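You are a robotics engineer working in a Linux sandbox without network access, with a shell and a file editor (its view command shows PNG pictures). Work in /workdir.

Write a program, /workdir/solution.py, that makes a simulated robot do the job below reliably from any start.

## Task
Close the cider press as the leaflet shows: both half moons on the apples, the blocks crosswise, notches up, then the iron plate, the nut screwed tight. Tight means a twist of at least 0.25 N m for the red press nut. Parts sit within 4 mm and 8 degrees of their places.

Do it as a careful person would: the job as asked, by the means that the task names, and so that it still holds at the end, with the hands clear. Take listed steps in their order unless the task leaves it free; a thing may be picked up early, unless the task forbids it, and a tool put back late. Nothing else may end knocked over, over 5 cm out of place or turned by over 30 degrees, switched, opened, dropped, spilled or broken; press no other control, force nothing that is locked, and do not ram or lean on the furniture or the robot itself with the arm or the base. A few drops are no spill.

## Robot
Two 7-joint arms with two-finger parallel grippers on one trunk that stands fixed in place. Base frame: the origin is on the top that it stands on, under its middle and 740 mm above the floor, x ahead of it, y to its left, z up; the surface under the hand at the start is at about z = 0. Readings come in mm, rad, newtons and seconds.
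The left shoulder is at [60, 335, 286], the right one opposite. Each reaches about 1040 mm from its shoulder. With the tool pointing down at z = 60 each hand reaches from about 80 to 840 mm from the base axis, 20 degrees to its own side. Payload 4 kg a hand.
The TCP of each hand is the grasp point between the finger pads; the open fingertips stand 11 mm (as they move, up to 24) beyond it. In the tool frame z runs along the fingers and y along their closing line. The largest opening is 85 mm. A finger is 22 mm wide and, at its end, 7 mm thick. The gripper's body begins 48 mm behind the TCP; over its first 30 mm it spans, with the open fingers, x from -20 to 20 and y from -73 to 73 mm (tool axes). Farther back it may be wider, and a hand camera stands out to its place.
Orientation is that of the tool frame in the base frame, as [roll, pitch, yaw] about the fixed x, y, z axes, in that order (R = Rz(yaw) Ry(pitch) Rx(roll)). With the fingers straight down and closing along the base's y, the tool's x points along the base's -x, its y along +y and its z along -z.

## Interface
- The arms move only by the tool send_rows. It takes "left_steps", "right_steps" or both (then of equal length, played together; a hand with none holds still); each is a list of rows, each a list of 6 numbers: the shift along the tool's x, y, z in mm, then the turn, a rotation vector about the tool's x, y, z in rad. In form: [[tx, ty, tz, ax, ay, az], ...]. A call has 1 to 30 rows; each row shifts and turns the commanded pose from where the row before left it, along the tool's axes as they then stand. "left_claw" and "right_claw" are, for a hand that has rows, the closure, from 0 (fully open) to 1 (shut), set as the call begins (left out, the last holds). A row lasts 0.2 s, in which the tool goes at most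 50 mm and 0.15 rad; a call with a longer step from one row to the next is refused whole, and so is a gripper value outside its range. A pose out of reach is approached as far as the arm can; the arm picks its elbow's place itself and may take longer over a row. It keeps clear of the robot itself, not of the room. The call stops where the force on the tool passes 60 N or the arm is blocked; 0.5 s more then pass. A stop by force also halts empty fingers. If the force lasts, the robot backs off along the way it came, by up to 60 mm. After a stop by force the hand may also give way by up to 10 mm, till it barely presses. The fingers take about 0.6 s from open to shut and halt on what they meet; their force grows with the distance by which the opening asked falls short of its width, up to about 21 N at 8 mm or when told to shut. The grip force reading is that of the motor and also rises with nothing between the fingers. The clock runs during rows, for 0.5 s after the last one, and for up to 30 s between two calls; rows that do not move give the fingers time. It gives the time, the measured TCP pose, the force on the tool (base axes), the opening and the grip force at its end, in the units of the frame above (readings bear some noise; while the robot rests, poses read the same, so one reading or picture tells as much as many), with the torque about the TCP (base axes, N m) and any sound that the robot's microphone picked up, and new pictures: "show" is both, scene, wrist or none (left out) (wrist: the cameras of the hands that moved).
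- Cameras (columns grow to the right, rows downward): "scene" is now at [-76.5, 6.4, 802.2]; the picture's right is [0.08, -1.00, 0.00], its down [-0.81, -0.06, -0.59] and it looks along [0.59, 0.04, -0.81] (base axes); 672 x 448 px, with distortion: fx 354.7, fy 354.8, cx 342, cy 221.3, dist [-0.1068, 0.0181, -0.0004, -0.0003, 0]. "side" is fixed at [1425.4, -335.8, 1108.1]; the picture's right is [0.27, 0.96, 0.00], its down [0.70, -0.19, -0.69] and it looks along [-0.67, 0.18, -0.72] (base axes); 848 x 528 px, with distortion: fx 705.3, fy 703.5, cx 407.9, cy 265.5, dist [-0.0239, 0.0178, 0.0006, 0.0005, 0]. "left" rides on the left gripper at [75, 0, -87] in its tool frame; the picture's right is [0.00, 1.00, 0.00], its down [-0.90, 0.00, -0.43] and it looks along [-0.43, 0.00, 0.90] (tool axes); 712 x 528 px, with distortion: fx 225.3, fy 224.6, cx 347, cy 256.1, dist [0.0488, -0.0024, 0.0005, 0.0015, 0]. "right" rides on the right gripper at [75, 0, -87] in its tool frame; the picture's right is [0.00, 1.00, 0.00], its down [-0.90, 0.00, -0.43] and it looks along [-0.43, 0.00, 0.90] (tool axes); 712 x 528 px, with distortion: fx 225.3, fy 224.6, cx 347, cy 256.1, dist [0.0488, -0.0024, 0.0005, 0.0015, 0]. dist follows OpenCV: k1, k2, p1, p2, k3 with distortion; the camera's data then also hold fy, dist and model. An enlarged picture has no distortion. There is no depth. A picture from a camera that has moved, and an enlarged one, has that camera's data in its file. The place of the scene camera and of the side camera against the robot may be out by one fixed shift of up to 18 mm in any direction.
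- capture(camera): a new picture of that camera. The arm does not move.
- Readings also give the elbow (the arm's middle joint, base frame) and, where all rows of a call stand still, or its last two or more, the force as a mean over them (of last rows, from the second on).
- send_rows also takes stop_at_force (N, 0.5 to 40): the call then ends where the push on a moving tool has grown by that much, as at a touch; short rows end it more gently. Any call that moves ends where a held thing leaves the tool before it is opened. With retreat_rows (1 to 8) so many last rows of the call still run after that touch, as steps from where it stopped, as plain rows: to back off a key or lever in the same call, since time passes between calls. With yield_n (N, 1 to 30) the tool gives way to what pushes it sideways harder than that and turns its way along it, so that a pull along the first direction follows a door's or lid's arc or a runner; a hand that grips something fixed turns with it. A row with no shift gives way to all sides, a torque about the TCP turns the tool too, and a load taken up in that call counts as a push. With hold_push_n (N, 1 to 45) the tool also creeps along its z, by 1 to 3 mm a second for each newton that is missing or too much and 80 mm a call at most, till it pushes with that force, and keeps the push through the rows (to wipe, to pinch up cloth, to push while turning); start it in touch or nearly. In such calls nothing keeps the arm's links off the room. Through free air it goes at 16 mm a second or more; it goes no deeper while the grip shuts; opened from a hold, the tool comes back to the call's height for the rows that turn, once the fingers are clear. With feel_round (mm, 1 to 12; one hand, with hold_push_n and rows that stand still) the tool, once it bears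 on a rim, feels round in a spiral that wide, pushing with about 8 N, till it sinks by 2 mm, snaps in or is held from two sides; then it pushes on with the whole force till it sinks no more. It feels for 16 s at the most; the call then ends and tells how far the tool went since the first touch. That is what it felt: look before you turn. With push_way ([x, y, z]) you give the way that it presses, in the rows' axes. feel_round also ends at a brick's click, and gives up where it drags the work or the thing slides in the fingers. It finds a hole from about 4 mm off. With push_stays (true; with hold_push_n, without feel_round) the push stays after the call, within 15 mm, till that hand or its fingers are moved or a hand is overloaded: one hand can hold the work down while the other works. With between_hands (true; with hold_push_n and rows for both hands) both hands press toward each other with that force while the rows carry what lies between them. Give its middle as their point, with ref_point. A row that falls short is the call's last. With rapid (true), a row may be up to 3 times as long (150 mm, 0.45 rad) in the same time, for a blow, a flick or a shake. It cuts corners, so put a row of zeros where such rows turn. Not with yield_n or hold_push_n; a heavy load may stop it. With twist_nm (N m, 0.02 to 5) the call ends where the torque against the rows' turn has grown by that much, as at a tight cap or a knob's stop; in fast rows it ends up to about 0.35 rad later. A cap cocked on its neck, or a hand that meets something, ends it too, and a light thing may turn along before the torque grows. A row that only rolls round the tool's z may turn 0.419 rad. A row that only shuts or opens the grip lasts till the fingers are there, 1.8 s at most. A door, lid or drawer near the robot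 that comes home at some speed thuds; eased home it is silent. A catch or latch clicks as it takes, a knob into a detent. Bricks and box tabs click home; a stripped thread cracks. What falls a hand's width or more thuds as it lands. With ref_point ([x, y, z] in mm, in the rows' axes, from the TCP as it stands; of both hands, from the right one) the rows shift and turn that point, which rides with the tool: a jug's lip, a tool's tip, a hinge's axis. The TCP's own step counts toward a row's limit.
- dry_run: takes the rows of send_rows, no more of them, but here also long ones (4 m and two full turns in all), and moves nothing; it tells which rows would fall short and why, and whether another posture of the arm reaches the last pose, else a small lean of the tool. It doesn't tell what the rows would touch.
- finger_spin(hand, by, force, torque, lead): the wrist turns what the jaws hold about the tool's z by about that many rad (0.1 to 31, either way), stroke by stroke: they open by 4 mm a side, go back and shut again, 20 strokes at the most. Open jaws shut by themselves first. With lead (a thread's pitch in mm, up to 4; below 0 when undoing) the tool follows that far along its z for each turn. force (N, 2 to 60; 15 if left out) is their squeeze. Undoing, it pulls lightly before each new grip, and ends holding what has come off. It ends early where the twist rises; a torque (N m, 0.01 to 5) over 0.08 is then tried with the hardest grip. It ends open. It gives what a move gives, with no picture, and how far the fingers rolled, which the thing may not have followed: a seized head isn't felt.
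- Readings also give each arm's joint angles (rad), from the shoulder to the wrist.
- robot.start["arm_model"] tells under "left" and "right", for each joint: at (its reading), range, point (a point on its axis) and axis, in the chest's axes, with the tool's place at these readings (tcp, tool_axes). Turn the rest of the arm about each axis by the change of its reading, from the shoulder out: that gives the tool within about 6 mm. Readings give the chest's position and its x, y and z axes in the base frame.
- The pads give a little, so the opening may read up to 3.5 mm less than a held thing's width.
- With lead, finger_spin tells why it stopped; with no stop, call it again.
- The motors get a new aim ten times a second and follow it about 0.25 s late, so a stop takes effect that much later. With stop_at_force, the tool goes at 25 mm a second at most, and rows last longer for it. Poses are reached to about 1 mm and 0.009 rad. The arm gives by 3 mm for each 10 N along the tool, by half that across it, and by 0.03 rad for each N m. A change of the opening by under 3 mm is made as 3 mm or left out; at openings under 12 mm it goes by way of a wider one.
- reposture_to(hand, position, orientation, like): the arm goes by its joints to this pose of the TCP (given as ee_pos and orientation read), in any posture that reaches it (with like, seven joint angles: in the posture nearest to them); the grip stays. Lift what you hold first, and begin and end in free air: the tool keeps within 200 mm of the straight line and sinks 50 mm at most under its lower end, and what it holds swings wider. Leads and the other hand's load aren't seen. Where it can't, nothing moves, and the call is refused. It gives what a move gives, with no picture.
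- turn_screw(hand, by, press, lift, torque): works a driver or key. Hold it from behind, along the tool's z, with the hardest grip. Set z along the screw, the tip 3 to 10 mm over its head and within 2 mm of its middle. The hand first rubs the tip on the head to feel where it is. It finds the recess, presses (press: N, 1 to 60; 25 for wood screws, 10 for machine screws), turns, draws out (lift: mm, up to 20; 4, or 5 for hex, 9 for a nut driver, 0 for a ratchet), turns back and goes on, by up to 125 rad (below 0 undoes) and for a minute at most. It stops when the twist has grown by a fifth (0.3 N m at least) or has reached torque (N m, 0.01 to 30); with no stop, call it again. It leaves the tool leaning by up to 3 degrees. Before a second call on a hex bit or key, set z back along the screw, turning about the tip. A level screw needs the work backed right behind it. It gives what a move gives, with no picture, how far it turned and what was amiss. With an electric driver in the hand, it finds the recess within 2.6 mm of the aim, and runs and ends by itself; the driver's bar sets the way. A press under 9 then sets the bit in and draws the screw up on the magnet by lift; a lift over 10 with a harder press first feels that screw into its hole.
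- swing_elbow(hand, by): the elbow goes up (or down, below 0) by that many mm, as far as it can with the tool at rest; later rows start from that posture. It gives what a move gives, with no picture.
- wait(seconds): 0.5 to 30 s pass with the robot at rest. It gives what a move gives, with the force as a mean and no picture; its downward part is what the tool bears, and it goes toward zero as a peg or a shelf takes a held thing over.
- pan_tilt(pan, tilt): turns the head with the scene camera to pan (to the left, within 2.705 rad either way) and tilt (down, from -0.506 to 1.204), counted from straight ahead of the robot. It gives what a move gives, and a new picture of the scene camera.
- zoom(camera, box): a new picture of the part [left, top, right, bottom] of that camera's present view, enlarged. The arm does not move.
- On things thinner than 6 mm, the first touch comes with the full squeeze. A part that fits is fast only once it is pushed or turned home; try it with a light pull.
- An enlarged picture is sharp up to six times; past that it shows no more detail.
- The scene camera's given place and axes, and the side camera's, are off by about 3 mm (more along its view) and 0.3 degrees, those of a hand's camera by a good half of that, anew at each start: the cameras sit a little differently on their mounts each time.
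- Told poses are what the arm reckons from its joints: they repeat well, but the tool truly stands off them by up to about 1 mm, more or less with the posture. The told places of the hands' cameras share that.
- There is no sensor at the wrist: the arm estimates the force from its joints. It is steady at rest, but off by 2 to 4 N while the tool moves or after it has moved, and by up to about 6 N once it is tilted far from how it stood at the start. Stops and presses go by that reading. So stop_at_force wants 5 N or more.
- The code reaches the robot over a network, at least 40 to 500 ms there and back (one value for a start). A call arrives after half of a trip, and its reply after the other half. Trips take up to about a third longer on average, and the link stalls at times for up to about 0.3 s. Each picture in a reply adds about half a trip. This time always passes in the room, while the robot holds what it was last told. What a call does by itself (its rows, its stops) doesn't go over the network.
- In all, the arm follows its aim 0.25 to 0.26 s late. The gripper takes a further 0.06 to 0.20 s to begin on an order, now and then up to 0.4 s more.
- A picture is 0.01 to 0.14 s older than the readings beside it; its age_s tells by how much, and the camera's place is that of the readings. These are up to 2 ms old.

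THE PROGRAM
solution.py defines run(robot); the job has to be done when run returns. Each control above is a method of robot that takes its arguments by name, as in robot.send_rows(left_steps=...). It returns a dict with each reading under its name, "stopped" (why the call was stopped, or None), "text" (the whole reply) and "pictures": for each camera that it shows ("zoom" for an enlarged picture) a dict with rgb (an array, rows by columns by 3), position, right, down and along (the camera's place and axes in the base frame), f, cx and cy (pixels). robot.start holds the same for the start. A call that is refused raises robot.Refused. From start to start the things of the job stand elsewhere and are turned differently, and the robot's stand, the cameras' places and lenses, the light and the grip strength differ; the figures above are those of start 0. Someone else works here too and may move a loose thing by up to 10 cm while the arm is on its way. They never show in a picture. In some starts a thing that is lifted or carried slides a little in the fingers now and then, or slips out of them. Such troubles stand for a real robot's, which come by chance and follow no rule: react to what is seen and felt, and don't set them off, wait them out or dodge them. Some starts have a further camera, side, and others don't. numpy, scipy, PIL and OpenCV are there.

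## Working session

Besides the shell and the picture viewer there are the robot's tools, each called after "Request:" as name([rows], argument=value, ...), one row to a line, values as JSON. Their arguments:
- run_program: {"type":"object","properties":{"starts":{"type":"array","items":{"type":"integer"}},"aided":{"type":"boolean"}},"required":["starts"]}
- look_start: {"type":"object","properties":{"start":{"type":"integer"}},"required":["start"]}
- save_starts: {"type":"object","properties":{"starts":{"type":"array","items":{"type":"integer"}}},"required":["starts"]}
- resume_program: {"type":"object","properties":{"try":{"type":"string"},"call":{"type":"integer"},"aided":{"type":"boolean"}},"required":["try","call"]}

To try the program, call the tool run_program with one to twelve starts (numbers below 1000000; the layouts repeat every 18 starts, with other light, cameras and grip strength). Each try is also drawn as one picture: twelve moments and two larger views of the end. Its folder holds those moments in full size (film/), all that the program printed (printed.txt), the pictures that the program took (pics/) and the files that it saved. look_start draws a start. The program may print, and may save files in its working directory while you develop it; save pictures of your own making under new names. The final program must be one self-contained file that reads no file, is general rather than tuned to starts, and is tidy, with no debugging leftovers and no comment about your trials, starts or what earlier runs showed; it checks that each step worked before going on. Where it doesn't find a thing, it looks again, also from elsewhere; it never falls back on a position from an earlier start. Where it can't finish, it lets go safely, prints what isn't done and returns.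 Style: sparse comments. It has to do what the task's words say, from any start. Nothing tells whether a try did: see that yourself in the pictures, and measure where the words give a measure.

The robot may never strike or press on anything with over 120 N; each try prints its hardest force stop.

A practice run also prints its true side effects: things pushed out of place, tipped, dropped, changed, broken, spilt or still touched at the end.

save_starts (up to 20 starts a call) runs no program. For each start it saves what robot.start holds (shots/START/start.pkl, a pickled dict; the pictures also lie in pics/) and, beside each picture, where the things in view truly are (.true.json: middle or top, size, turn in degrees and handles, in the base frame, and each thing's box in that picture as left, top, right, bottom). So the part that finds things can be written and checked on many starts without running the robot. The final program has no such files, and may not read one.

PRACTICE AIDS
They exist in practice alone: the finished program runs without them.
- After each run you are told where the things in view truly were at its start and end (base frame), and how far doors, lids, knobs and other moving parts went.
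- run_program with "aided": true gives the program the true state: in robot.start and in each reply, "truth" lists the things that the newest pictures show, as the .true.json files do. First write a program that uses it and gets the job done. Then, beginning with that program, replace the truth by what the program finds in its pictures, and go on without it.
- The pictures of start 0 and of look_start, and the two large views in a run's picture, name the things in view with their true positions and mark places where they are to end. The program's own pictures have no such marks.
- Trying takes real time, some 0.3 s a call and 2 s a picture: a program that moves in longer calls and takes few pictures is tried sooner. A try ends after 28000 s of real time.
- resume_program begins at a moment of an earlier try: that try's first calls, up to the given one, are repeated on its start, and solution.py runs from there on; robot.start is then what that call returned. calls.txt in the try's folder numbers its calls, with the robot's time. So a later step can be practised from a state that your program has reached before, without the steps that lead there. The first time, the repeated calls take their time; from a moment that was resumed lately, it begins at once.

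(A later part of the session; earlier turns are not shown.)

Request:
run_program(starts=[10,14,16,27,28,29,30,31,32,33,34,35])

```text
start 10: the program ran to its end; ended at 1192 s after 585 calls; force stops 0; side effects: none; picture: runs/026_start10/film.png
truly, at the start (base frame, mm): cider press middle [434.0, 220.0, 135.0], turned 90.0 degrees; half moon plate middle [594.0, 325.0, 28.0], turned 90.0 degrees; half moon plate middle [636.0, 500.0, 28.0], turned -122.0 degrees; oak block middle [621.0, 195.0, 24.0], turned 142.0 degrees; oak block middle [586.0, -11.0, 24.0], turned -106.0 degrees; oak block middle [419.0, -54.0, 24.0], turned 0.0 degrees; oak block middle [670.0, -122.0, 12.0], turned 86.0 degrees; oak block middle [403.0, 55.0, 24.0], turned -1.0 degrees; oak block middle [531.0, -101.0, 24.0], turned -174.0 degrees; iron pressure plate middle [417.0, 393.0, 25.0], turned -87.0 degrees; red press nut middle [390.0, 533.0, 24.0], turned -6.0 degrees; leaflet middle [172.0, -21.0, 133.0], turned 90.0 degrees; press board middle [470.0, 220.0, 6.0], turned 90.0 degrees
truly, at the end (base frame, mm): cider press middle [434.0, 220.0, 135.0], turned 90.0 degrees; half moon plate middle [389.0, 219.0, 138.0], turned 89.0 degrees; half moon plate middle [461.0, 220.0, 137.0], turned -90.0 degrees; oak block middle [450.0, 219.0, 168.0], turned 89.0 degrees; oak block middle [398.0, 220.0, 168.0], turned -91.0 degrees; oak block middle [424.0, 245.0, 148.0], turned 179.0 degrees; oak block middle [425.0, 246.0, 188.0], turned -2.0 degrees; oak block middle [424.0, 194.0, 148.0], turned -179.0 degrees; oak block middle [424.0, 194.0, 188.0], turned -2.0 degrees; iron pressure plate middle [425.0, 219.0, 213.0], turned -88.0 degrees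; red press nut middle [425.0, 220.0, 238.0], turned -155.0 degrees
The press is closed and its nut is tight.

start 14: the program ran to its end; ended at 1215 s after 602 calls; force stops 0; side effects: none; picture: runs/026_start14/film.png
truly, at the start (base frame, mm): cider press middle [448.0, -117.0, 135.0], turned 136.0 degrees; half moon plate middle [484.0, 71.0, 28.0], turned 136.0 degrees; half moon plate middle [366.0, 187.0, 28.0], turned 136.0 degrees; oak block middle [688.0, -93.0, 24.0], turned 136.0 degrees; oak block middle [594.0, -14.0, 24.0], turned -76.0 degrees; oak block middle [591.0, -313.0, 24.0], turned -47.0 degrees; oak block middle [579.0, -180.0, 24.0], turned -143.0 degrees; oak block middle [745.0, -226.0, 24.0], turned 136.0 degrees; oak block middle [664.0, -186.0, 24.0], turned 42.0 degrees; iron pressure plate middle [301.0, -13.0, 25.0], turned -157.0 degrees; red press nut middle [214.0, 186.0, 13.0], turned 113.0 degrees; press board middle [472.0, -91.0, 6.0], turned 136.0 degrees; leaflet middle [476.0, -526.0, 133.0], turned 135.0 degrees
truly, at the end (base frame, mm): cider press middle [448.0, -117.0, 135.0], turned 136.0 degrees; half moon plate middle [416.0, -150.0, 137.0], turned 135.0 degrees; half moon plate middle [466.0, -98.0, 137.0], turned -44.0 degrees; oak block middle [459.0, -141.0, 148.0], turned -134.0 degrees; oak block middle [423.0, -105.0, 148.0], turned 46.0 degrees; oak block middle [423.0, -142.0, 168.0], turned 134.0 degrees; oak block middle [422.0, -106.0, 188.0], turned 45.0 degrees; oak block middle [460.0, -141.0, 188.0], turned -134.0 degrees; oak block middle [460.0, -105.0, 168.0], turned -45.0 degrees; iron pressure plate middle [442.0, -123.0, 213.0], turned -156.0 degrees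; red press nut middle [441.0, -124.0, 238.0], turned 111.0 degrees; leaflet middle [476.0, -526.0, 133.0], turned 135.0 degrees
Looking again: the block lies beside its seat
Looking again: the right arm did not arrive: stopped in row 17 (right hand): the held thing left the tool; the commanded pose is now the measured one
The press is closed and its nut is tight.

start 16: the program ran to its end; ended at 1461 s after 614 calls; force stops 0; side effects: none; picture: runs/026_start16/film.png
truly, at the start (base frame, mm): cider press middle [454.0, -45.0, 135.0], turned 133.0 degrees; half moon plate middle [500.0, 141.0, 28.0], turned 133.0 degrees; half moon plate middle [387.0, 263.0, 28.0], turned 133.0 degrees; oak block middle [818.0, -95.0, 12.0], turned 136.0 degrees; oak block middle [609.0, -268.0, 24.0], turned -70.0 degrees; oak block middle [614.0, -107.0, 24.0], turned 133.0 degrees; oak block middle [518.0, -174.0, 24.0], turned -131.0 degrees; oak block middle [772.0, -181.0, 24.0], turned -84.0 degrees; oak block middle [705.0, -206.0, 24.0], turned 133.0 degrees; iron pressure plate middle [340.0, 145.0, 25.0], turned 123.0 degrees; red press nut middle [176.0, 192.0, 18.0], turned 61.0 degrees; leaflet middle [420.0, -440.0, 133.0], turned 126.0 degrees; press board middle [480.0, -21.0, 6.0], turned 133.0 degrees
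truly, at the end (base frame, mm): cider press middle [454.0, -44.0, 135.0], turned 133.0 degrees; half moon plate middle [473.0, -26.0, 137.0], turned -47.0 degrees; half moon plate middle [422.0, -75.0, 137.0], turned 133.0 degrees; oak block middle [465.0, -70.0, 188.0], turned 43.0 degrees; oak block middle [466.0, -33.0, 168.0], turned -47.0 degrees; oak block middle [465.0, -70.0, 148.0], turned -137.0 degrees; oak block middle [430.0, -32.0, 148.0], turned -137.0 degrees; oak block middle [430.0, -33.0, 188.0], turned 42.0 degrees; oak block middle [428.0, -68.0, 168.0], turned -47.0 degrees; iron pressure plate middle [446.0, -51.0, 213.0], turned -26.0 degrees; red press nut middle [447.0, -51.0, 238.0], turned -80.0 degrees; leaflet middle [420.0, -440.0, 133.0], turned 126.0 degrees
The press is closed and its nut is tight.

start 27: the program ran to its end; ended at 1015 s after 515 calls; force stops 0; side effects: none; picture: runs/026_start27/film.png
truly, at the start (base frame, mm): cider press middle [484.0, 220.0, 135.0], turned 90.0 degrees; half moon plate middle [644.0, 325.0, 28.0], turned 90.0 degrees; half moon plate middle [647.0, 498.0, 28.0], turned -86.0 degrees; oak block middle [657.0, 103.0, 24.0], turned -116.0 degrees; oak block middle [480.0, 7.0, 24.0], turned 86.0 degrees; oak block middle [560.0, 65.0, 24.0], turned 90.0 degrees; oak block middle [670.0, -69.0, 24.0], turned 90.0 degrees; oak block middle [670.0, 20.0, 24.0], turned 174.0 degrees; oak block middle [557.0, -86.0, 24.0], turned 70.0 degrees; iron pressure plate middle [487.0, 389.0, 25.0], turned 89.0 degrees; red press nut middle [459.0, 531.0, 24.0], turned 40.0 degrees; leaflet middle [210.0, -54.0, 133.0], turned 89.0 degrees; press board middle [520.0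, 220.0, 6.0], turned 90.0 degrees
truly, at the end (base frame, mm): cider press middle [485.0, 220.0, 135.0], turned 90.0 degrees; half moon plate middle [440.0, 220.0, 137.0], turned 90.0 degrees; half moon plate middle [512.0, 220.0, 137.0], turned -90.0 degrees; oak block middle [476.0, 245.0, 148.0], turned 0.0 degrees; oak block middle [450.0, 220.0, 168.0], turned 90.0 degrees; oak block middle [476.0, 247.0, 188.0], turned 0.0 degrees; oak block middle [475.0, 194.0, 188.0], turned -180.0 degrees; oak block middle [475.0, 194.0, 148.0], turned 180.0 degrees; oak block middle [502.0, 221.0, 168.0], turned -91.0 degrees; iron pressure plate middle [477.0, 220.0, 213.0], turned 89.0 degrees; red press nut middle [475.0, 220.0, 238.0], turned -121.0 degrees
The press is closed and its nut is tight.

start 28: the program ran to its end; ended at 1214 s after 598 calls; force stops 0; side effects: none; picture: runs/026_start28/film.png
truly, at the start (base frame, mm): cider press middle [434.0, 220.0, 135.0], turned 90.0 degrees; half moon plate middle [594.0, 325.0, 28.0], turned 90.0 degrees; half moon plate middle [636.0, 500.0, 28.0], turned -122.0 degrees; oak block middle [621.0, 195.0, 24.0], turned 142.0 degrees; oak block middle [586.0, -11.0, 24.0], turned -106.0 degrees; oak block middle [419.0, -54.0, 24.0], turned 0.0 degrees; oak block middle [670.0, -122.0, 12.0], turned 86.0 degrees; oak block middle [403.0, 55.0, 24.0], turned -1.0 degrees; oak block middle [531.0, -101.0, 24.0], turned -174.0 degrees; iron pressure plate middle [417.0, 393.0, 25.0], turned -87.0 degrees; red press nut middle [390.0, 533.0, 24.0], turned -6.0 degrees; leaflet middle [172.0, -21.0, 133.0], turned 90.0 degrees; press board middle [470.0, 220.0, 6.0], turned 90.0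 degrees
truly, at the end (base frame, mm): cider press middle [435.0, 220.0, 135.0], turned 90.0 degrees; half moon plate middle [390.0, 219.0, 138.0], turned 90.0 degrees; half moon plate middle [461.0, 219.0, 137.0], turned -91.0 degrees; oak block middle [452.0, 219.0, 168.0], turned 88.0 degrees; oak block middle [424.0, 194.0, 188.0], turned 177.0 degrees; oak block middle [400.0, 221.0, 168.0], turned 88.0 degrees; oak block middle [426.0, 246.0, 188.0], turned -2.0 degrees; oak block middle [426.0, 245.0, 148.0], turned 178.0 degrees; oak block middle [425.0, 194.0, 148.0], turned 180.0 degrees; iron pressure plate middle [427.0, 220.0, 213.0], turned -90.0 degrees; red press nut middle [425.0, 220.0, 238.0], turned -149.0 degrees
Looking again: the plate is not where it was
The press is closed and its nut is tight.

start 29: the program ran to its end; ended at 1239 s after 634 calls; force stops 0; side effects: none; picture: runs/026_start29/film.png
truly, at the start (base frame, mm): cider press middle [518.0, -113.0, 135.0], turned 136.0 degrees; half moon plate middle [631.0, 67.0, 28.0], turned -18.0 degrees; half moon plate middle [436.0, 191.0, 28.0], turned 136.0 degrees; oak block middle [777.0, -86.0, 24.0], turned -51.0 degrees; oak block middle [721.0, -128.0, 24.0], turned 136.0 degrees; oak block middle [682.0, -167.0, 24.0], turned 136.0 degrees; oak block middle [790.0, -235.0, 24.0], turned 122.0 degrees; oak block middle [701.0, -248.0, 24.0], turned 136.0 degrees; oak block middle [613.0, -299.0, 24.0], turned -161.0 degrees; iron pressure plate middle [383.0, 9.0, 25.0], turned -169.0 degrees; red press nut middle [253.0, 154.0, 13.0], turned -42.0 degrees; leaflet middle [453.0, -491.0, 133.0], turned 141.0 degrees; press board middle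 [543.0, -87.0, 6.0], turned 136.0 degrees
truly, at the end (base frame, mm): cider press middle [519.0, -112.0, 135.0], turned 136.0 degrees; half moon plate middle [488.0, -145.0, 137.0], turned 135.0 degrees; half moon plate middle [538.0, -94.0, 137.0], turned -44.0 degrees; oak block middle [494.0, -101.0, 188.0], turned -135.0 degrees; oak block middle [531.0, -137.0, 148.0], turned 46.0 degrees; oak block middle [495.0, -137.0, 168.0], turned -45.0 degrees; oak block middle [531.0, -137.0, 188.0], turned -135.0 degrees; oak block middle [494.0, -101.0, 148.0], turned 45.0 degrees; oak block middle [531.0, -100.0, 168.0], turned 135.0 degrees; iron pressure plate middle [513.0, -118.0, 213.0], turned -170.0 degrees; red press nut middle [512.0, -119.0, 238.0], turned 114.0 degrees; leaflet middle [453.0, -491.0, 133.0], turned 141.0 degrees
Looking again: the block did not come up
Looking again: the right arm did not arrive: stopped in row 4 (right hand): the held thing left the tool; the commanded pose is now the measured one
The press is closed and its nut is tight.

start 30: the program ran to its end; ended at 1335 s after 600 calls; force stops 0; side effects: none; picture: runs/026_start30/film.png
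truly, at the start (base frame, mm): cider press middle [505.0, -32.0, 135.0], turned 135.0 degrees; half moon plate middle [544.0, 155.0, 28.0], turned 135.0 degrees; half moon plate middle [426.0, 272.0, 28.0], turned 135.0 degrees; oak block middle [716.0, 91.0, 12.0], turned 134.0 degrees; oak block middle [754.0, -266.0, 24.0], turned -117.0 degrees; oak block middle [710.0, -68.0, 24.0], turned -130.0 degrees; oak block middle [841.0, -105.0, 24.0], turned 135.0 degrees; oak block middle [802.0, -144.0, 24.0], turned 135.0 degrees; oak block middle [622.0, -212.0, 24.0], turned 171.0 degrees; iron pressure plate middle [357.0, 91.0, 25.0], turned -105.0 degrees; red press nut middle [250.0, 264.0, 12.0], turned -157.0 degrees; leaflet middle [475.0, -422.0, 133.0], turned 131.0 degrees; press board middle [530.0, -7.0, 6.0], turned 135.0 degrees
truly, at the end (base frame, mm): cider press middle [506.0, -32.0, 135.0], turned 135.0 degrees; half moon plate middle [474.0, -64.0, 137.0], turned 134.0 degrees; half moon plate middle [525.0, -14.0, 137.0], turned -45.0 degrees; oak block middle [481.0, -21.0, 188.0], turned -135.0 degrees; oak block middle [482.0, -21.0, 148.0], turned -135.0 degrees; oak block middle [480.0, -57.0, 168.0], turned -45.0 degrees; oak block middle [517.0, -57.0, 188.0], turned -135.0 degrees; oak block middle [518.0, -21.0, 168.0], turned 135.0 degrees; oak block middle [518.0, -57.0, 148.0], turned -135.0 degrees; iron pressure plate middle [500.0, -38.0, 213.0], turned -105.0 degrees; red press nut middle [499.0, -39.0, 238.0], turned 76.0 degrees; leaflet middle [475.0, -422.0, 133.0], turned 131.0 degrees
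Looking again: the block is not where it was
The press is closed and its nut is tight.

start 31: the program ran to its end; ended at 1070 s after 592 calls; force stops 0; side effects: none; picture: runs/026_start31/film.png
truly, at the start (base frame, mm): cider press middle [486.0, 334.0, 135.0], turned 89.0 degrees; half moon plate middle [646.0, 437.0, 28.0], turned 89.0 degrees; half moon plate middle [649.0, 603.0, 28.0], turned 89.0 degrees; oak block middle [679.0, 193.0, 24.0], turned 54.0 degrees; oak block middle [614.0, 178.0, 24.0], turned 89.0 degrees; oak block middle [676.0, 311.0, 24.0], turned -159.0 degrees; oak block middle [437.0, 133.0, 24.0], turned -9.0 degrees; oak block middle [612.0, 44.0, 24.0], turned 89.0 degrees; oak block middle [475.0, 64.0, 24.0], turned -157.0 degrees; iron pressure plate middle [426.0, 520.0, 25.0], turned -66.0 degrees; red press nut middle [453.0, 648.0, 24.0], turned 9.0 degrees; leaflet middle [217.0, 22.0, 133.0], turned 93.0 degrees; press board middle [521.0, 334.0, 6.0], turned 89.0 degrees
truly, at the end (base frame, mm): cider press middle [486.0, 334.0, 135.0], turned 89.0 degrees; half moon plate middle [512.0, 334.0, 137.0], turned -91.0 degrees; half moon plate middle [441.0, 334.0, 137.0], turned 89.0 degrees; oak block middle [476.0, 308.0, 148.0], turned 179.0 degrees; oak block middle [502.0, 334.0, 168.0], turned 90.0 degrees; oak block middle [476.0, 360.0, 148.0], turned -180.0 degrees; oak block middle [476.0, 309.0, 188.0], turned 0.0 degrees; oak block middle [477.0, 360.0, 188.0], turned -1.0 degrees; oak block middle [451.0, 335.0, 168.0], turned -91.0 degrees; iron pressure plate middle [477.0, 334.0, 213.0], turned -66.0 degrees; red press nut middle [476.0, 334.0, 238.0], turned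 -123.0 degrees
Looking again: the block is not where it was
The press is closed and its nut is tight.

start 32: the program ran to its end; ended at 1491 s after 700 calls; force stops 0; side effects: none; picture: runs/026_start32/film.png
truly, at the start (base frame, mm): cider press middle [448.0, -117.0, 135.0], turned 136.0 degrees; half moon plate middle [484.0, 71.0, 28.0], turned 136.0 degrees; half moon plate middle [366.0, 187.0, 28.0], turned 136.0 degrees; oak block middle [688.0, -93.0, 24.0], turned 136.0 degrees; oak block middle [594.0, -14.0, 24.0], turned -76.0 degrees; oak block middle [591.0, -313.0, 24.0], turned -47.0 degrees; oak block middle [579.0, -180.0, 24.0], turned -143.0 degrees; oak block middle [745.0, -226.0, 24.0], turned 136.0 degrees; oak block middle [664.0, -186.0, 24.0], turned 42.0 degrees; iron pressure plate middle [301.0, -13.0, 25.0], turned -157.0 degrees; red press nut middle [214.0, 186.0, 13.0], turned 113.0 degrees; leaflet middle [475.0, -526.0, 133.0], turned 135.0 degrees; press board middle [472.0, -91.0, 6.0], turned 136.0 degrees
truly, at the end (base frame, mm): cider press middle [447.0, -117.0, 135.0], turned 135.0 degrees; half moon plate middle [415.0, -149.0, 138.0], turned 135.0 degrees; half moon plate middle [466.0, -99.0, 137.0], turned -45.0 degrees; oak block middle [460.0, -105.0, 168.0], turned 134.0 degrees; oak block middle [423.0, -105.0, 148.0], turned 44.0 degrees; oak block middle [422.0, -141.0, 168.0], turned -46.0 degrees; oak block middle [458.0, -141.0, 188.0], turned 43.0 degrees; oak block middle [423.0, -104.0, 188.0], turned -137.0 degrees; oak block middle [459.0, -142.0, 148.0], turned 44.0 degrees; iron pressure plate middle [441.0, -123.0, 213.0], turned 52.0 degrees; red press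 nut middle [440.0, -124.0, 238.0], turned -106.0 degrees; leaflet middle [475.0, -526.0, 133.0], turned 135.0 degrees
Looking again: the right arm did not arrive: stopped in row 7 (right hand): the held thing left the tool; the commanded pose is now the measured one
Looking again: the plate did not come up
Looking again: the nut did not come up
Looking again: the nut did not come up
The press is closed and its nut is tight.

start 33: the program ran to its end; ended at 1052 s after 537 calls; force stops 0; side effects: none; picture: runs/026_start33/film.png
truly, at the start (base frame, mm): cider press middle [508.0, -96.0, 135.0], turned 134.0 degrees; half moon plate middle [551.0, 90.0, 28.0], turned 134.0 degrees; half moon plate middle [437.0, 210.0, 28.0], turned 134.0 degrees; oak block middle [749.0, -81.0, 24.0], turned 134.0 degrees; oak block middle [800.0, -220.0, 24.0], turned 149.0 degrees; oak block middle [611.0, -264.0, 24.0], turned -110.0 degrees; oak block middle [667.0, -196.0, 24.0], turned -58.0 degrees; oak block middle [668.0, -306.0, 24.0], turned 46.0 degrees; oak block middle [779.0, -328.0, 22.0], turned 146.0 degrees; iron pressure plate middle [395.0, 37.0, 25.0], turned 53.0 degrees; red press nut middle [292.0, 200.0, 13.0], turned 79.0 degrees
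truly, at the end (base frame, mm): cider press middle [509.0, -96.0, 135.0], turned 133.0 degrees; half moon plate middle [476.0, -127.0, 138.0], turned 133.0 degrees; half moon plate middle [528.0, -77.0, 137.0], turned -47.0 degrees; oak block middle [485.0, -83.0, 188.0], turned -139.0 degrees; oak block middle [522.0, -85.0, 168.0], turned 131.0 degrees; oak block middle [485.0, -83.0, 148.0], turned 42.0 degrees; oak block middle [483.0, -120.0, 168.0], turned -48.0 degrees; oak block middle [519.0, -121.0, 148.0], turned 42.0 degrees; oak block middle [519.0, -122.0, 188.0], turned -140.0 degrees; iron pressure plate middle [502.0, -101.0, 213.0], turned 50.0 degrees; red press nut middle [502.0, -102.0, 238.0], turned -109.0 degrees; leaflet middle [428.0, -505.0, 133.0], turned 134.0 degrees
The press is closed and its nut is tight.

start 34: the program ran to its end; ended at 1475 s after 763 calls; force stops 0; side effects: none; picture: runs/026_start34/film.png
truly, at the start (base frame, mm): cider press middle [454.0, -45.0, 135.0], turned 133.0 degrees; half moon plate middle [500.0, 141.0, 28.0], turned 133.0 degrees; half moon plate middle [387.0, 263.0, 28.0], turned 133.0 degrees; oak block middle [818.0, -95.0, 12.0], turned 136.0 degrees; oak block middle [609.0, -268.0, 24.0], turned -70.0 degrees; oak block middle [614.0, -107.0, 24.0], turned 133.0 degrees; oak block middle [518.0, -174.0, 24.0], turned -131.0 degrees; oak block middle [772.0, -181.0, 24.0], turned -84.0 degrees; oak block middle [705.0, -206.0, 24.0], turned 133.0 degrees; iron pressure plate middle [340.0, 145.0, 25.0], turned 123.0 degrees; red press nut middle [176.0, 192.0, 18.0], turned 61.0 degrees; leaflet middle [420.0, -440.0, 133.0], turned 126.0 degrees; press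 board middle [480.0, -21.0, 6.0], turned 133.0 degrees
truly, at the end (base frame, mm): cider press middle [454.0, -45.0, 135.0], turned 133.0 degrees; half moon plate middle [420.0, -75.0, 137.0], turned 133.0 degrees; half moon plate middle [473.0, -27.0, 137.0], turned -47.0 degrees; oak block middle [429.0, -32.0, 188.0], turned 43.0 degrees; oak block middle [428.0, -69.0, 168.0], turned -47.0 degrees; oak block middle [464.0, -70.0, 148.0], turned 43.0 degrees; oak block middle [429.0, -32.0, 148.0], turned -137.0 degrees; oak block middle [464.0, -70.0, 188.0], turned 42.0 degrees; oak block middle [466.0, -34.0, 168.0], turned 133.0 degrees; iron pressure plate middle [447.0, -51.0, 213.0], turned 117.0 degrees; red press nut middle [447.0, -51.0, 238.0], turned 76.0 degrees; leaflet middle [420.0, -440.0, 133.0], turned 126.0 degrees
Looking again: the left arm did not arrive: stopped in row 7 (left hand): the held thing left the tool; the commanded pose is now the measured one
Looking again: the fingers did not get the nut
Looking again: the fingers did not get the nut
Looking again: the nut met something on its way down
The press is closed and its nut is tight.

start 35: the program ran to its end; ended at 1130 s after 584 calls; force stops 0; side effects: none; picture: runs/026_start35/film.png
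truly, at the start (base frame, mm): cider press middle [510.0, -102.0, 135.0], turned 135.0 degrees; half moon plate middle [549.0, 86.0, 28.0], turned 135.0 degrees; half moon plate middle [431.0, 203.0, 28.0], turned 135.0 degrees; oak block middle [711.0, -329.0, 24.0], turned -135.0 degrees; oak block middle [737.0, -105.0, 24.0], turned -145.0 degrees; oak block middle [590.0, -247.0, 24.0], turned 28.0 degrees; oak block middle [679.0, 1.0, 24.0], turned 105.0 degrees; oak block middle [826.0, -200.0, 24.0], turned 180.0 degrees; oak block middle [768.0, -252.0, 24.0], turned 135.0 degrees; iron pressure plate middle [353.0, 14.0, 25.0], turned 151.0 degrees; red press nut middle [323.0, 250.0, 12.0], turned -127.0 degrees; press board middle [536.0, -76.0, 6.0], turned 135.0 degrees
truly, at the end (base frame, mm): cider press middle [510.0, -101.0, 135.0], turned 135.0 degrees; half moon plate middle [478.0, -133.0, 137.0], turned 135.0 degrees; half moon plate middle [529.0, -83.0, 137.0], turned -45.0 degrees; oak block middle [485.0, -127.0, 168.0], turned -45.0 degrees; oak block middle [521.0, -126.0, 148.0], turned -134.0 degrees; oak block middle [522.0, -90.0, 168.0], turned 135.0 degrees; oak block middle [486.0, -90.0, 148.0], turned 45.0 degrees; oak block middle [485.0, -89.0, 188.0], turned -135.0 degrees; oak block middle [522.0, -126.0, 188.0], turned 45.0 degrees; iron pressure plate middle [503.0, -109.0, 213.0], turned 0.0 degrees; red press nut middle [503.0, -108.0, 238.0], turned 102.0 degrees; leaflet middle [469.0, -501.0, 133.0], turned 121.0 degrees
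Looking again: the block did not come up
The press is closed and its nut is tight.
```

```bash
cd /workdir; for r in $(ls -d runs/026_*); do echo $r $(grep -E 'END' $r/log.txt); grep -E 'TROUBLE|NUDGE|rose' $r/log.txt | cut -c1-110 | sed 's/^/     /'; done
```

```text
runs/026_start10 1192 END True 10
runs/026_start14 1214 END True 10
     343 TROUBLE the block lies beside its seat
     779 TROUBLE the right arm did not arrive: stopped in row 17 (right hand): the held thing left the tool; the co
runs/026_start16 1461 END True 10
runs/026_start27 1015 END True 10
runs/026_start28 1214 END True 10
     775 TROUBLE the plate is not where it was
runs/026_start29 1239 END True 10
     492 TROUBLE the block did not come up
     754 TROUBLE the right arm did not arrive: stopped in row 4 (right hand): the held thing left the tool; the com
runs/026_start30 1335 END True 10
     551 TROUBLE the block is not where it was
runs/026_start31 1070 END True 10
     336 TROUBLE the block is not where it was
runs/026_start32 1491 END True 10
     555 TROUBLE the right arm did not arrive: stopped in row 7 (right hand): the held thing left the tool; the com
     822 TROUBLE the plate did not come up
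     958 TROUBLE the nut did not come up
     1029 TROUBLE the nut did not come up
runs/026_start33 1052 END True 10
runs/026_start34 1475 END True 10
     714 TROUBLE the left arm did not arrive: stopped in row 7 (left hand): the held thing left the tool; the comma
     832 TROUBLE the fingers did not get the nut
     911 TROUBLE the fingers did not get the nut
     1039 TROUBLE the nut met something on its way down
runs/026_start35 1130 END True 10
     352 TROUBLE the block did not come up
```

```bash
cd /workdir; ./lg 026_start14 310 440 | grep -v stack; echo; ./lg 026_start34 790 1150 | grep -v -e stack -e ' press '; echo; ./lg 026_start32 935 1035 | grep -v -e stack -e ' press '
```

```text
312   at None <0.4 0.3 0.5 | -0.2 0.3 0.1> [ 3.5  0.  -0.1]
314   shut 24.10 27.8 [3.3 0.5 0.2]
317   hold 0.64 <-0.8 -0.0 0.2 | -0.0 0.9 -0.3> gap 24.10
329   hold 0.57 <0.0 0.1 -0.1 | 0.0 -0.0 0.0> gap 24.10
333   hold 0.59 <0.1 -0.2 -0.0 | -0.0 -0.2 -0.0> gap 24.10
338   down 5.00 None <-0.4 0.2 -0.3 | 0.3 -0.2 -0.0> [ 2.8 -0.1 -0.3]
343   PLACED 0.56 <0.8 0.8 2.0 | 4.3 4.6 0.8>
343 TROUBLE the block lies beside its seat
358 press [ 440.78 -122.73   -0.21] 0.64 <441.6 -123.3 -0.9 | -0.0 -0.0 9.6>
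402 survey 3 [('p', 0.68, 0), ('b', 0.62, 4), ('b', 0.62, 4), ('b', 0.59, 2), ('b', 0.59, 7), ('b', 0.55, 1), ('n', 0.51, 4)] rest [('b', 0.51), ('b', 0.53)]
402 BLOCK right True cost 3.85 area 180 [688.43 -93.17  24.19] tilt 1 lean 1/0
429   locate 0.58 <0.8 -0.8 -0.2 | 0.7 -1.3 0.4> gap -0.0
436   locate 0.57 <-0.1 -0.0 -0.0 | -0.0 -0.0 -0.1> gap -0.0

801   locate 0.66 <-0.9 1.1 1.6 | 2.3 1.2 -1.3> gap -0.2
801 CHANGED
801 NUT right False cost 3.30 area 100 [176.37 192.3   17.8 ] tilt 22 lean 8/23
811   locate 0.66 <0.1 0.5 -0.1 | 1.1 -0.1 0.2> gap -0.3
818   locate 0.66 <-0.4 0.1 -0.3 | 0.3 0.1 -0.3> gap -0.6
828   at None <0.4 -0.4 0.4 | 0.1 -0.0 0.0> [ 1.4 -1.  -0.3]
829   shut 38.50 20.3 [ 0.3 -0.6  1.3]
832 TROUBLE the fingers did not get the nut
870 survey 9 [('n', 0.5, 26)] rest []
870 NUT right False cost 3.61 area 100 [177.58 191.72  16.23] tilt 26 lean 9/23
891   locate 0.67 <-0.1 -0.9 2.2 | -3.2 0.4 -1.0> gap 0.2
898   locate 0.67 <0.1 -0.0 -0.3 | 0.3 -0.2 0.1> gap -0.2
905   at None <-0.0 0.7 0.2 | -0.1 -0.3 -0.1> [ 2.6 -0.9  0.8]
907   shut 38.50 20.8 [ 0.9 -1.4  3. ]
911 TROUBLE the fingers did not get the nut
940 survey 9 [('n', 0.54, 21)] rest []
940 NUT right False cost 4.95 area 116 [177.82 193.9   17.33] tilt 21 lean 11/17
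962   locate 0.67 <-0.5 -0.2 0.8 | 1.9 2.2 -2.4> gap 0.1
962 CHANGED
962 NUT right False cost 5.31 area 100 [177.14 194.45  17.87] tilt 22 lean 9/23
980   locate 0.67 <0.1 1.2 -0.2 | 1.6 0.3 0.1> gap -0.1
986   locate 0.66 <-0.2 0.1 -0.1 | 0.3 -0.0 -0.2> gap -0.3
996   at None <0.2 -0.6 -0.0 | 0.2 0.3 -0.2> [ 1.  -1.3 -0.3]
997   shut 38.10 20.2 [0.5 0.4 3.5]
1000   hold 0.35 <0.1 0.1 5.3 | 0.0 -1.4 0.4> gap 35.90
1022   hold 0.32 <0.9 0.1 -0.1 | 0.0 -1.2 -0.0> gap 35.90
1038   down 0.50 row 3 (right hand): FORCE <-1.0 1.2 -4.0 | -0.1 -0.2 -0.1> [ 1.3 -0.8 -2.2]
1039 TROUBLE the nut met something on its way down
1041   hold 0.33 <0.9 -0.1 -0.3 | -0.2 -1.1 -0.2> gap 35.90
1057   down 0.50 None <-0.6 1.0 -3.8 | 0.2 0.2 0.1> [ 1.6 -2.2  4.6]
1090 survey 9 [('n', 0.54, 2)] rest []
1090 NUT right True cost 1.45 area 252 [242.68 128.96  23.04] tilt 2 lean 2/0
1105   locate 0.66 <-1.0 1.4 0.9 | -1.0 -2.4 179.8> gap -0.3
1105 CHANGED
1105 NUT right True cost 1.14 area 252 [241.59 130.09  23.89] tilt 1 lean 1/0
1114   locate 0.70 <-0.2 0.5 0.5 | -1.0 0.4 0.1> gap 0.2
1121   locate 0.68 <0.2 0.3 0.1 | -0.4 0.3 -0.1> gap 0.1
1128   at None <0.0 0.1 -0.3 | 0.2 -0.0 0.0> [ 2.3 -1.4 -1.2]
1130   shut 35.90 21.4 [ 2.5 -2.  -0.8]
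1132   hold 0.67 <0.2 -0.5 0.2 | -0.0 -0.1 -0.1> gap 35.90
1142   hold 0.68 <-0.0 0.0 0.1 | 0.1 -0.0 -0.1> gap 35.90
1146   down 0.50 None <-0.2 -0.4 -0.9 | 0.1 0.2 -0.2> [ 2.1 -2.1 -0.4]

938   locate 0.65 <1.3 0.7 4.9 | 1.0 -0.7 -0.2> gap -0.9
945   locate 0.65 <0.2 0.0 0.2 | -0.3 -0.1 0.3> gap -0.6
954   at None <-0.6 0.3 0.4 | 0.2 0.1 -0.1> [-0.4  0.8  1.6]
956   shut 35.90 40.5 [-0.4  1.3  1.4]
958 TROUBLE the nut did not come up
958 LOST nut [382.42 -64.03  67.79]
994 survey 9 [('n', 0.53, 3)] rest []
994 NUT right True cost 1.73 area 196 [209.97 186.02   7.02] tilt 3 lean 3/0
1011   locate 0.70 <2.6 0.4 5.7 | 0.6 -1.5 0.2> gap -0.6
1019   locate 0.68 <0.3 0.1 -0.2 | -0.0 -0.1 -0.0> gap -0.8
1026   at None <-0.7 0.2 0.3 | 0.0 -0.1 -0.3> [-0.6  0.9  1. ]
1028   shut 35.90 41.2 [-0.3  0.3  1.4]
1029 TROUBLE the nut did not come up
1029 LOST nut [380.14 -57.89  73.1 ]
```

```bash
cd /workdir && ls && wc -l src/* && grep -n "def holds" -A25 src/*.py | head -60
```

```text
aided.py
collect.py
dev.py
devlog.py
ed.py
exp1.py
explib.py
final.py
kin.py
lg
mk
mo
mont.py
none.py
pics
pk.py
py
rect.py
runs
shots
solution.py
src
start0
t1.py
t2.py
t3.py
t4.py
tmp
truthlib.py
  158 src/a_base.py
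  215 src/b_shapes.py
  158 src/c_vision.py
  331 src/d_motion.py
  250 src/e_plan.py
  276 src/f_find.py
  287 src/g_job.py
  393 src/h_job.py
 2068 total
src/d_motion.py:106:    def holds(self, grip):
src/d_motion.py-107-        return -4.5 < self.gap - grip.width < 2.5
src/d_motion.py-108-
src/d_motion.py-109-    def outline(self):
src/d_motion.py-110-        return link_points(self.chain.forward(self.joints[None])[1][0], self.tool)
src/d_motion.py-111-
src/d_motion.py-112-    # -- planning
src/d_motion.py-113-
src/d_motion.py-114-    def posture(self, goal):
src/d_motion.py-115-        """The most comfortable posture at a pose, and its strain; None if there is none."""
src/d_motion.py-116-        q = self.chain.postures(goal)
src/d_motion.py-117-        q = q[(np.abs(q[:, 2]) < 1.9) & (np.abs(q[:, 4]) < 2.2) & (q[:, 5] > 0.1)]
src/d_motion.py-118-        if not len(q):
src/d_motion.py-119-            return None, np.inf
src/d_motion.py-120-        elbow = self.chain.forward(q)[1][:, 3, 2]
src/d_motion.py-121-        slack = self.chain.slack(q * (1, 1, 1, 0, 1, 1, 1) + (0, 0, 0, 1, 0, 0, 0))
src/d_motion.py-122-        bend = np.minimum(q[:, 3] - 0.2, self.chain.high[3] - q[:, 3])
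src/d_motion.py-123-        strain = ((elbow.max() - elbow) / 60 + 12 * np.maximum(0.35 - slack, 0)
src/d_motion.py-124-                  + 6 * np.maximum(0.3 - bend, 0) + 0.1 * np.abs(q[:, 2]) + 2 * np.maximum(0.15 - q[:, 1], 0))
src/d_motion.py-125-        strain[(slack < 0.1) | (bend < 0.05) | (elbow < 330)] = np.inf
src/d_motion.py-126-        best = strain.argmin()
src/d_motion.py-127-        return (q[best] if np.isfinite(strain[best]) else None), strain[best]
src/d_motion.py-128-
src/d_motion.py-129-    def skin(self, gap=None):
src/d_motion.py-130-        """Points on the hand and on what it holds, in the tool frame."""
src/d_motion.py-131-        points = hand(self.gap if gap is None else gap).skin
--
src/h_job.py:286:    def holds_twist(self, arm, idle):
src/h_job.py-287-        """Turn on by small steps until the twist, read at rest, shows the nut to be tight."""
src/h_job.py-288-        twists = []
src/h_job.py-289-        for _ in range(20):
src/h_job.py-290-            arm.roll(1.5)
src/h_job.py-291-            arm.rest()
src/h_job.py-292-            twists.append(arm.read("wrist_torque")[2] - idle)
src/h_job.py-293-            log('  twist', twists[-1], idle)
src/h_job.py-294-            if len(twists) > 1 and np.mean(twists[-2:]) > self.TWIST:
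src/h_job.py-295-                return True
src/h_job.py-296-        return False
src/h_job.py-297-
src/h_job.py-298-    # -- the whole
src/h_job.py-299-
src/h_job.py-300-    def free_hands(self):
src/h_job.py-301-        """Put down what is held; note where a part has slipped out."""
src/h_job.py-302-        for arm in (arm for arm in self.arms if arm.grip is not None):
src/h_job.py-303-            part, planner = self.held, self.planner()
src/h_job.py-304-            for rests in planner.asides(part, self.board) if arm.holds(arm.grip) else ():
src/h_job.py-305-                costs = [planner.leaving(arm, part, rest, arm.grip)[0] + off_plumb(rest @ arm.grip.tool) / 20
src/h_job.py-306-                         + planner.doubt(arm, rest @ arm.grip.tool) for rest in rests]
src/h_job.py-307-                if np.isfinite(min(costs)):
src/h_job.py-308-                    rest = rests[np.argmin(costs)]
src/h_job.py-309-                    self.failures.append((arm, rest @ arm.grip.tool))
src/h_job.py-310-                    self.lay_down(arm, rest)
src/h_job.py-311-                    self.failures.pop()
```

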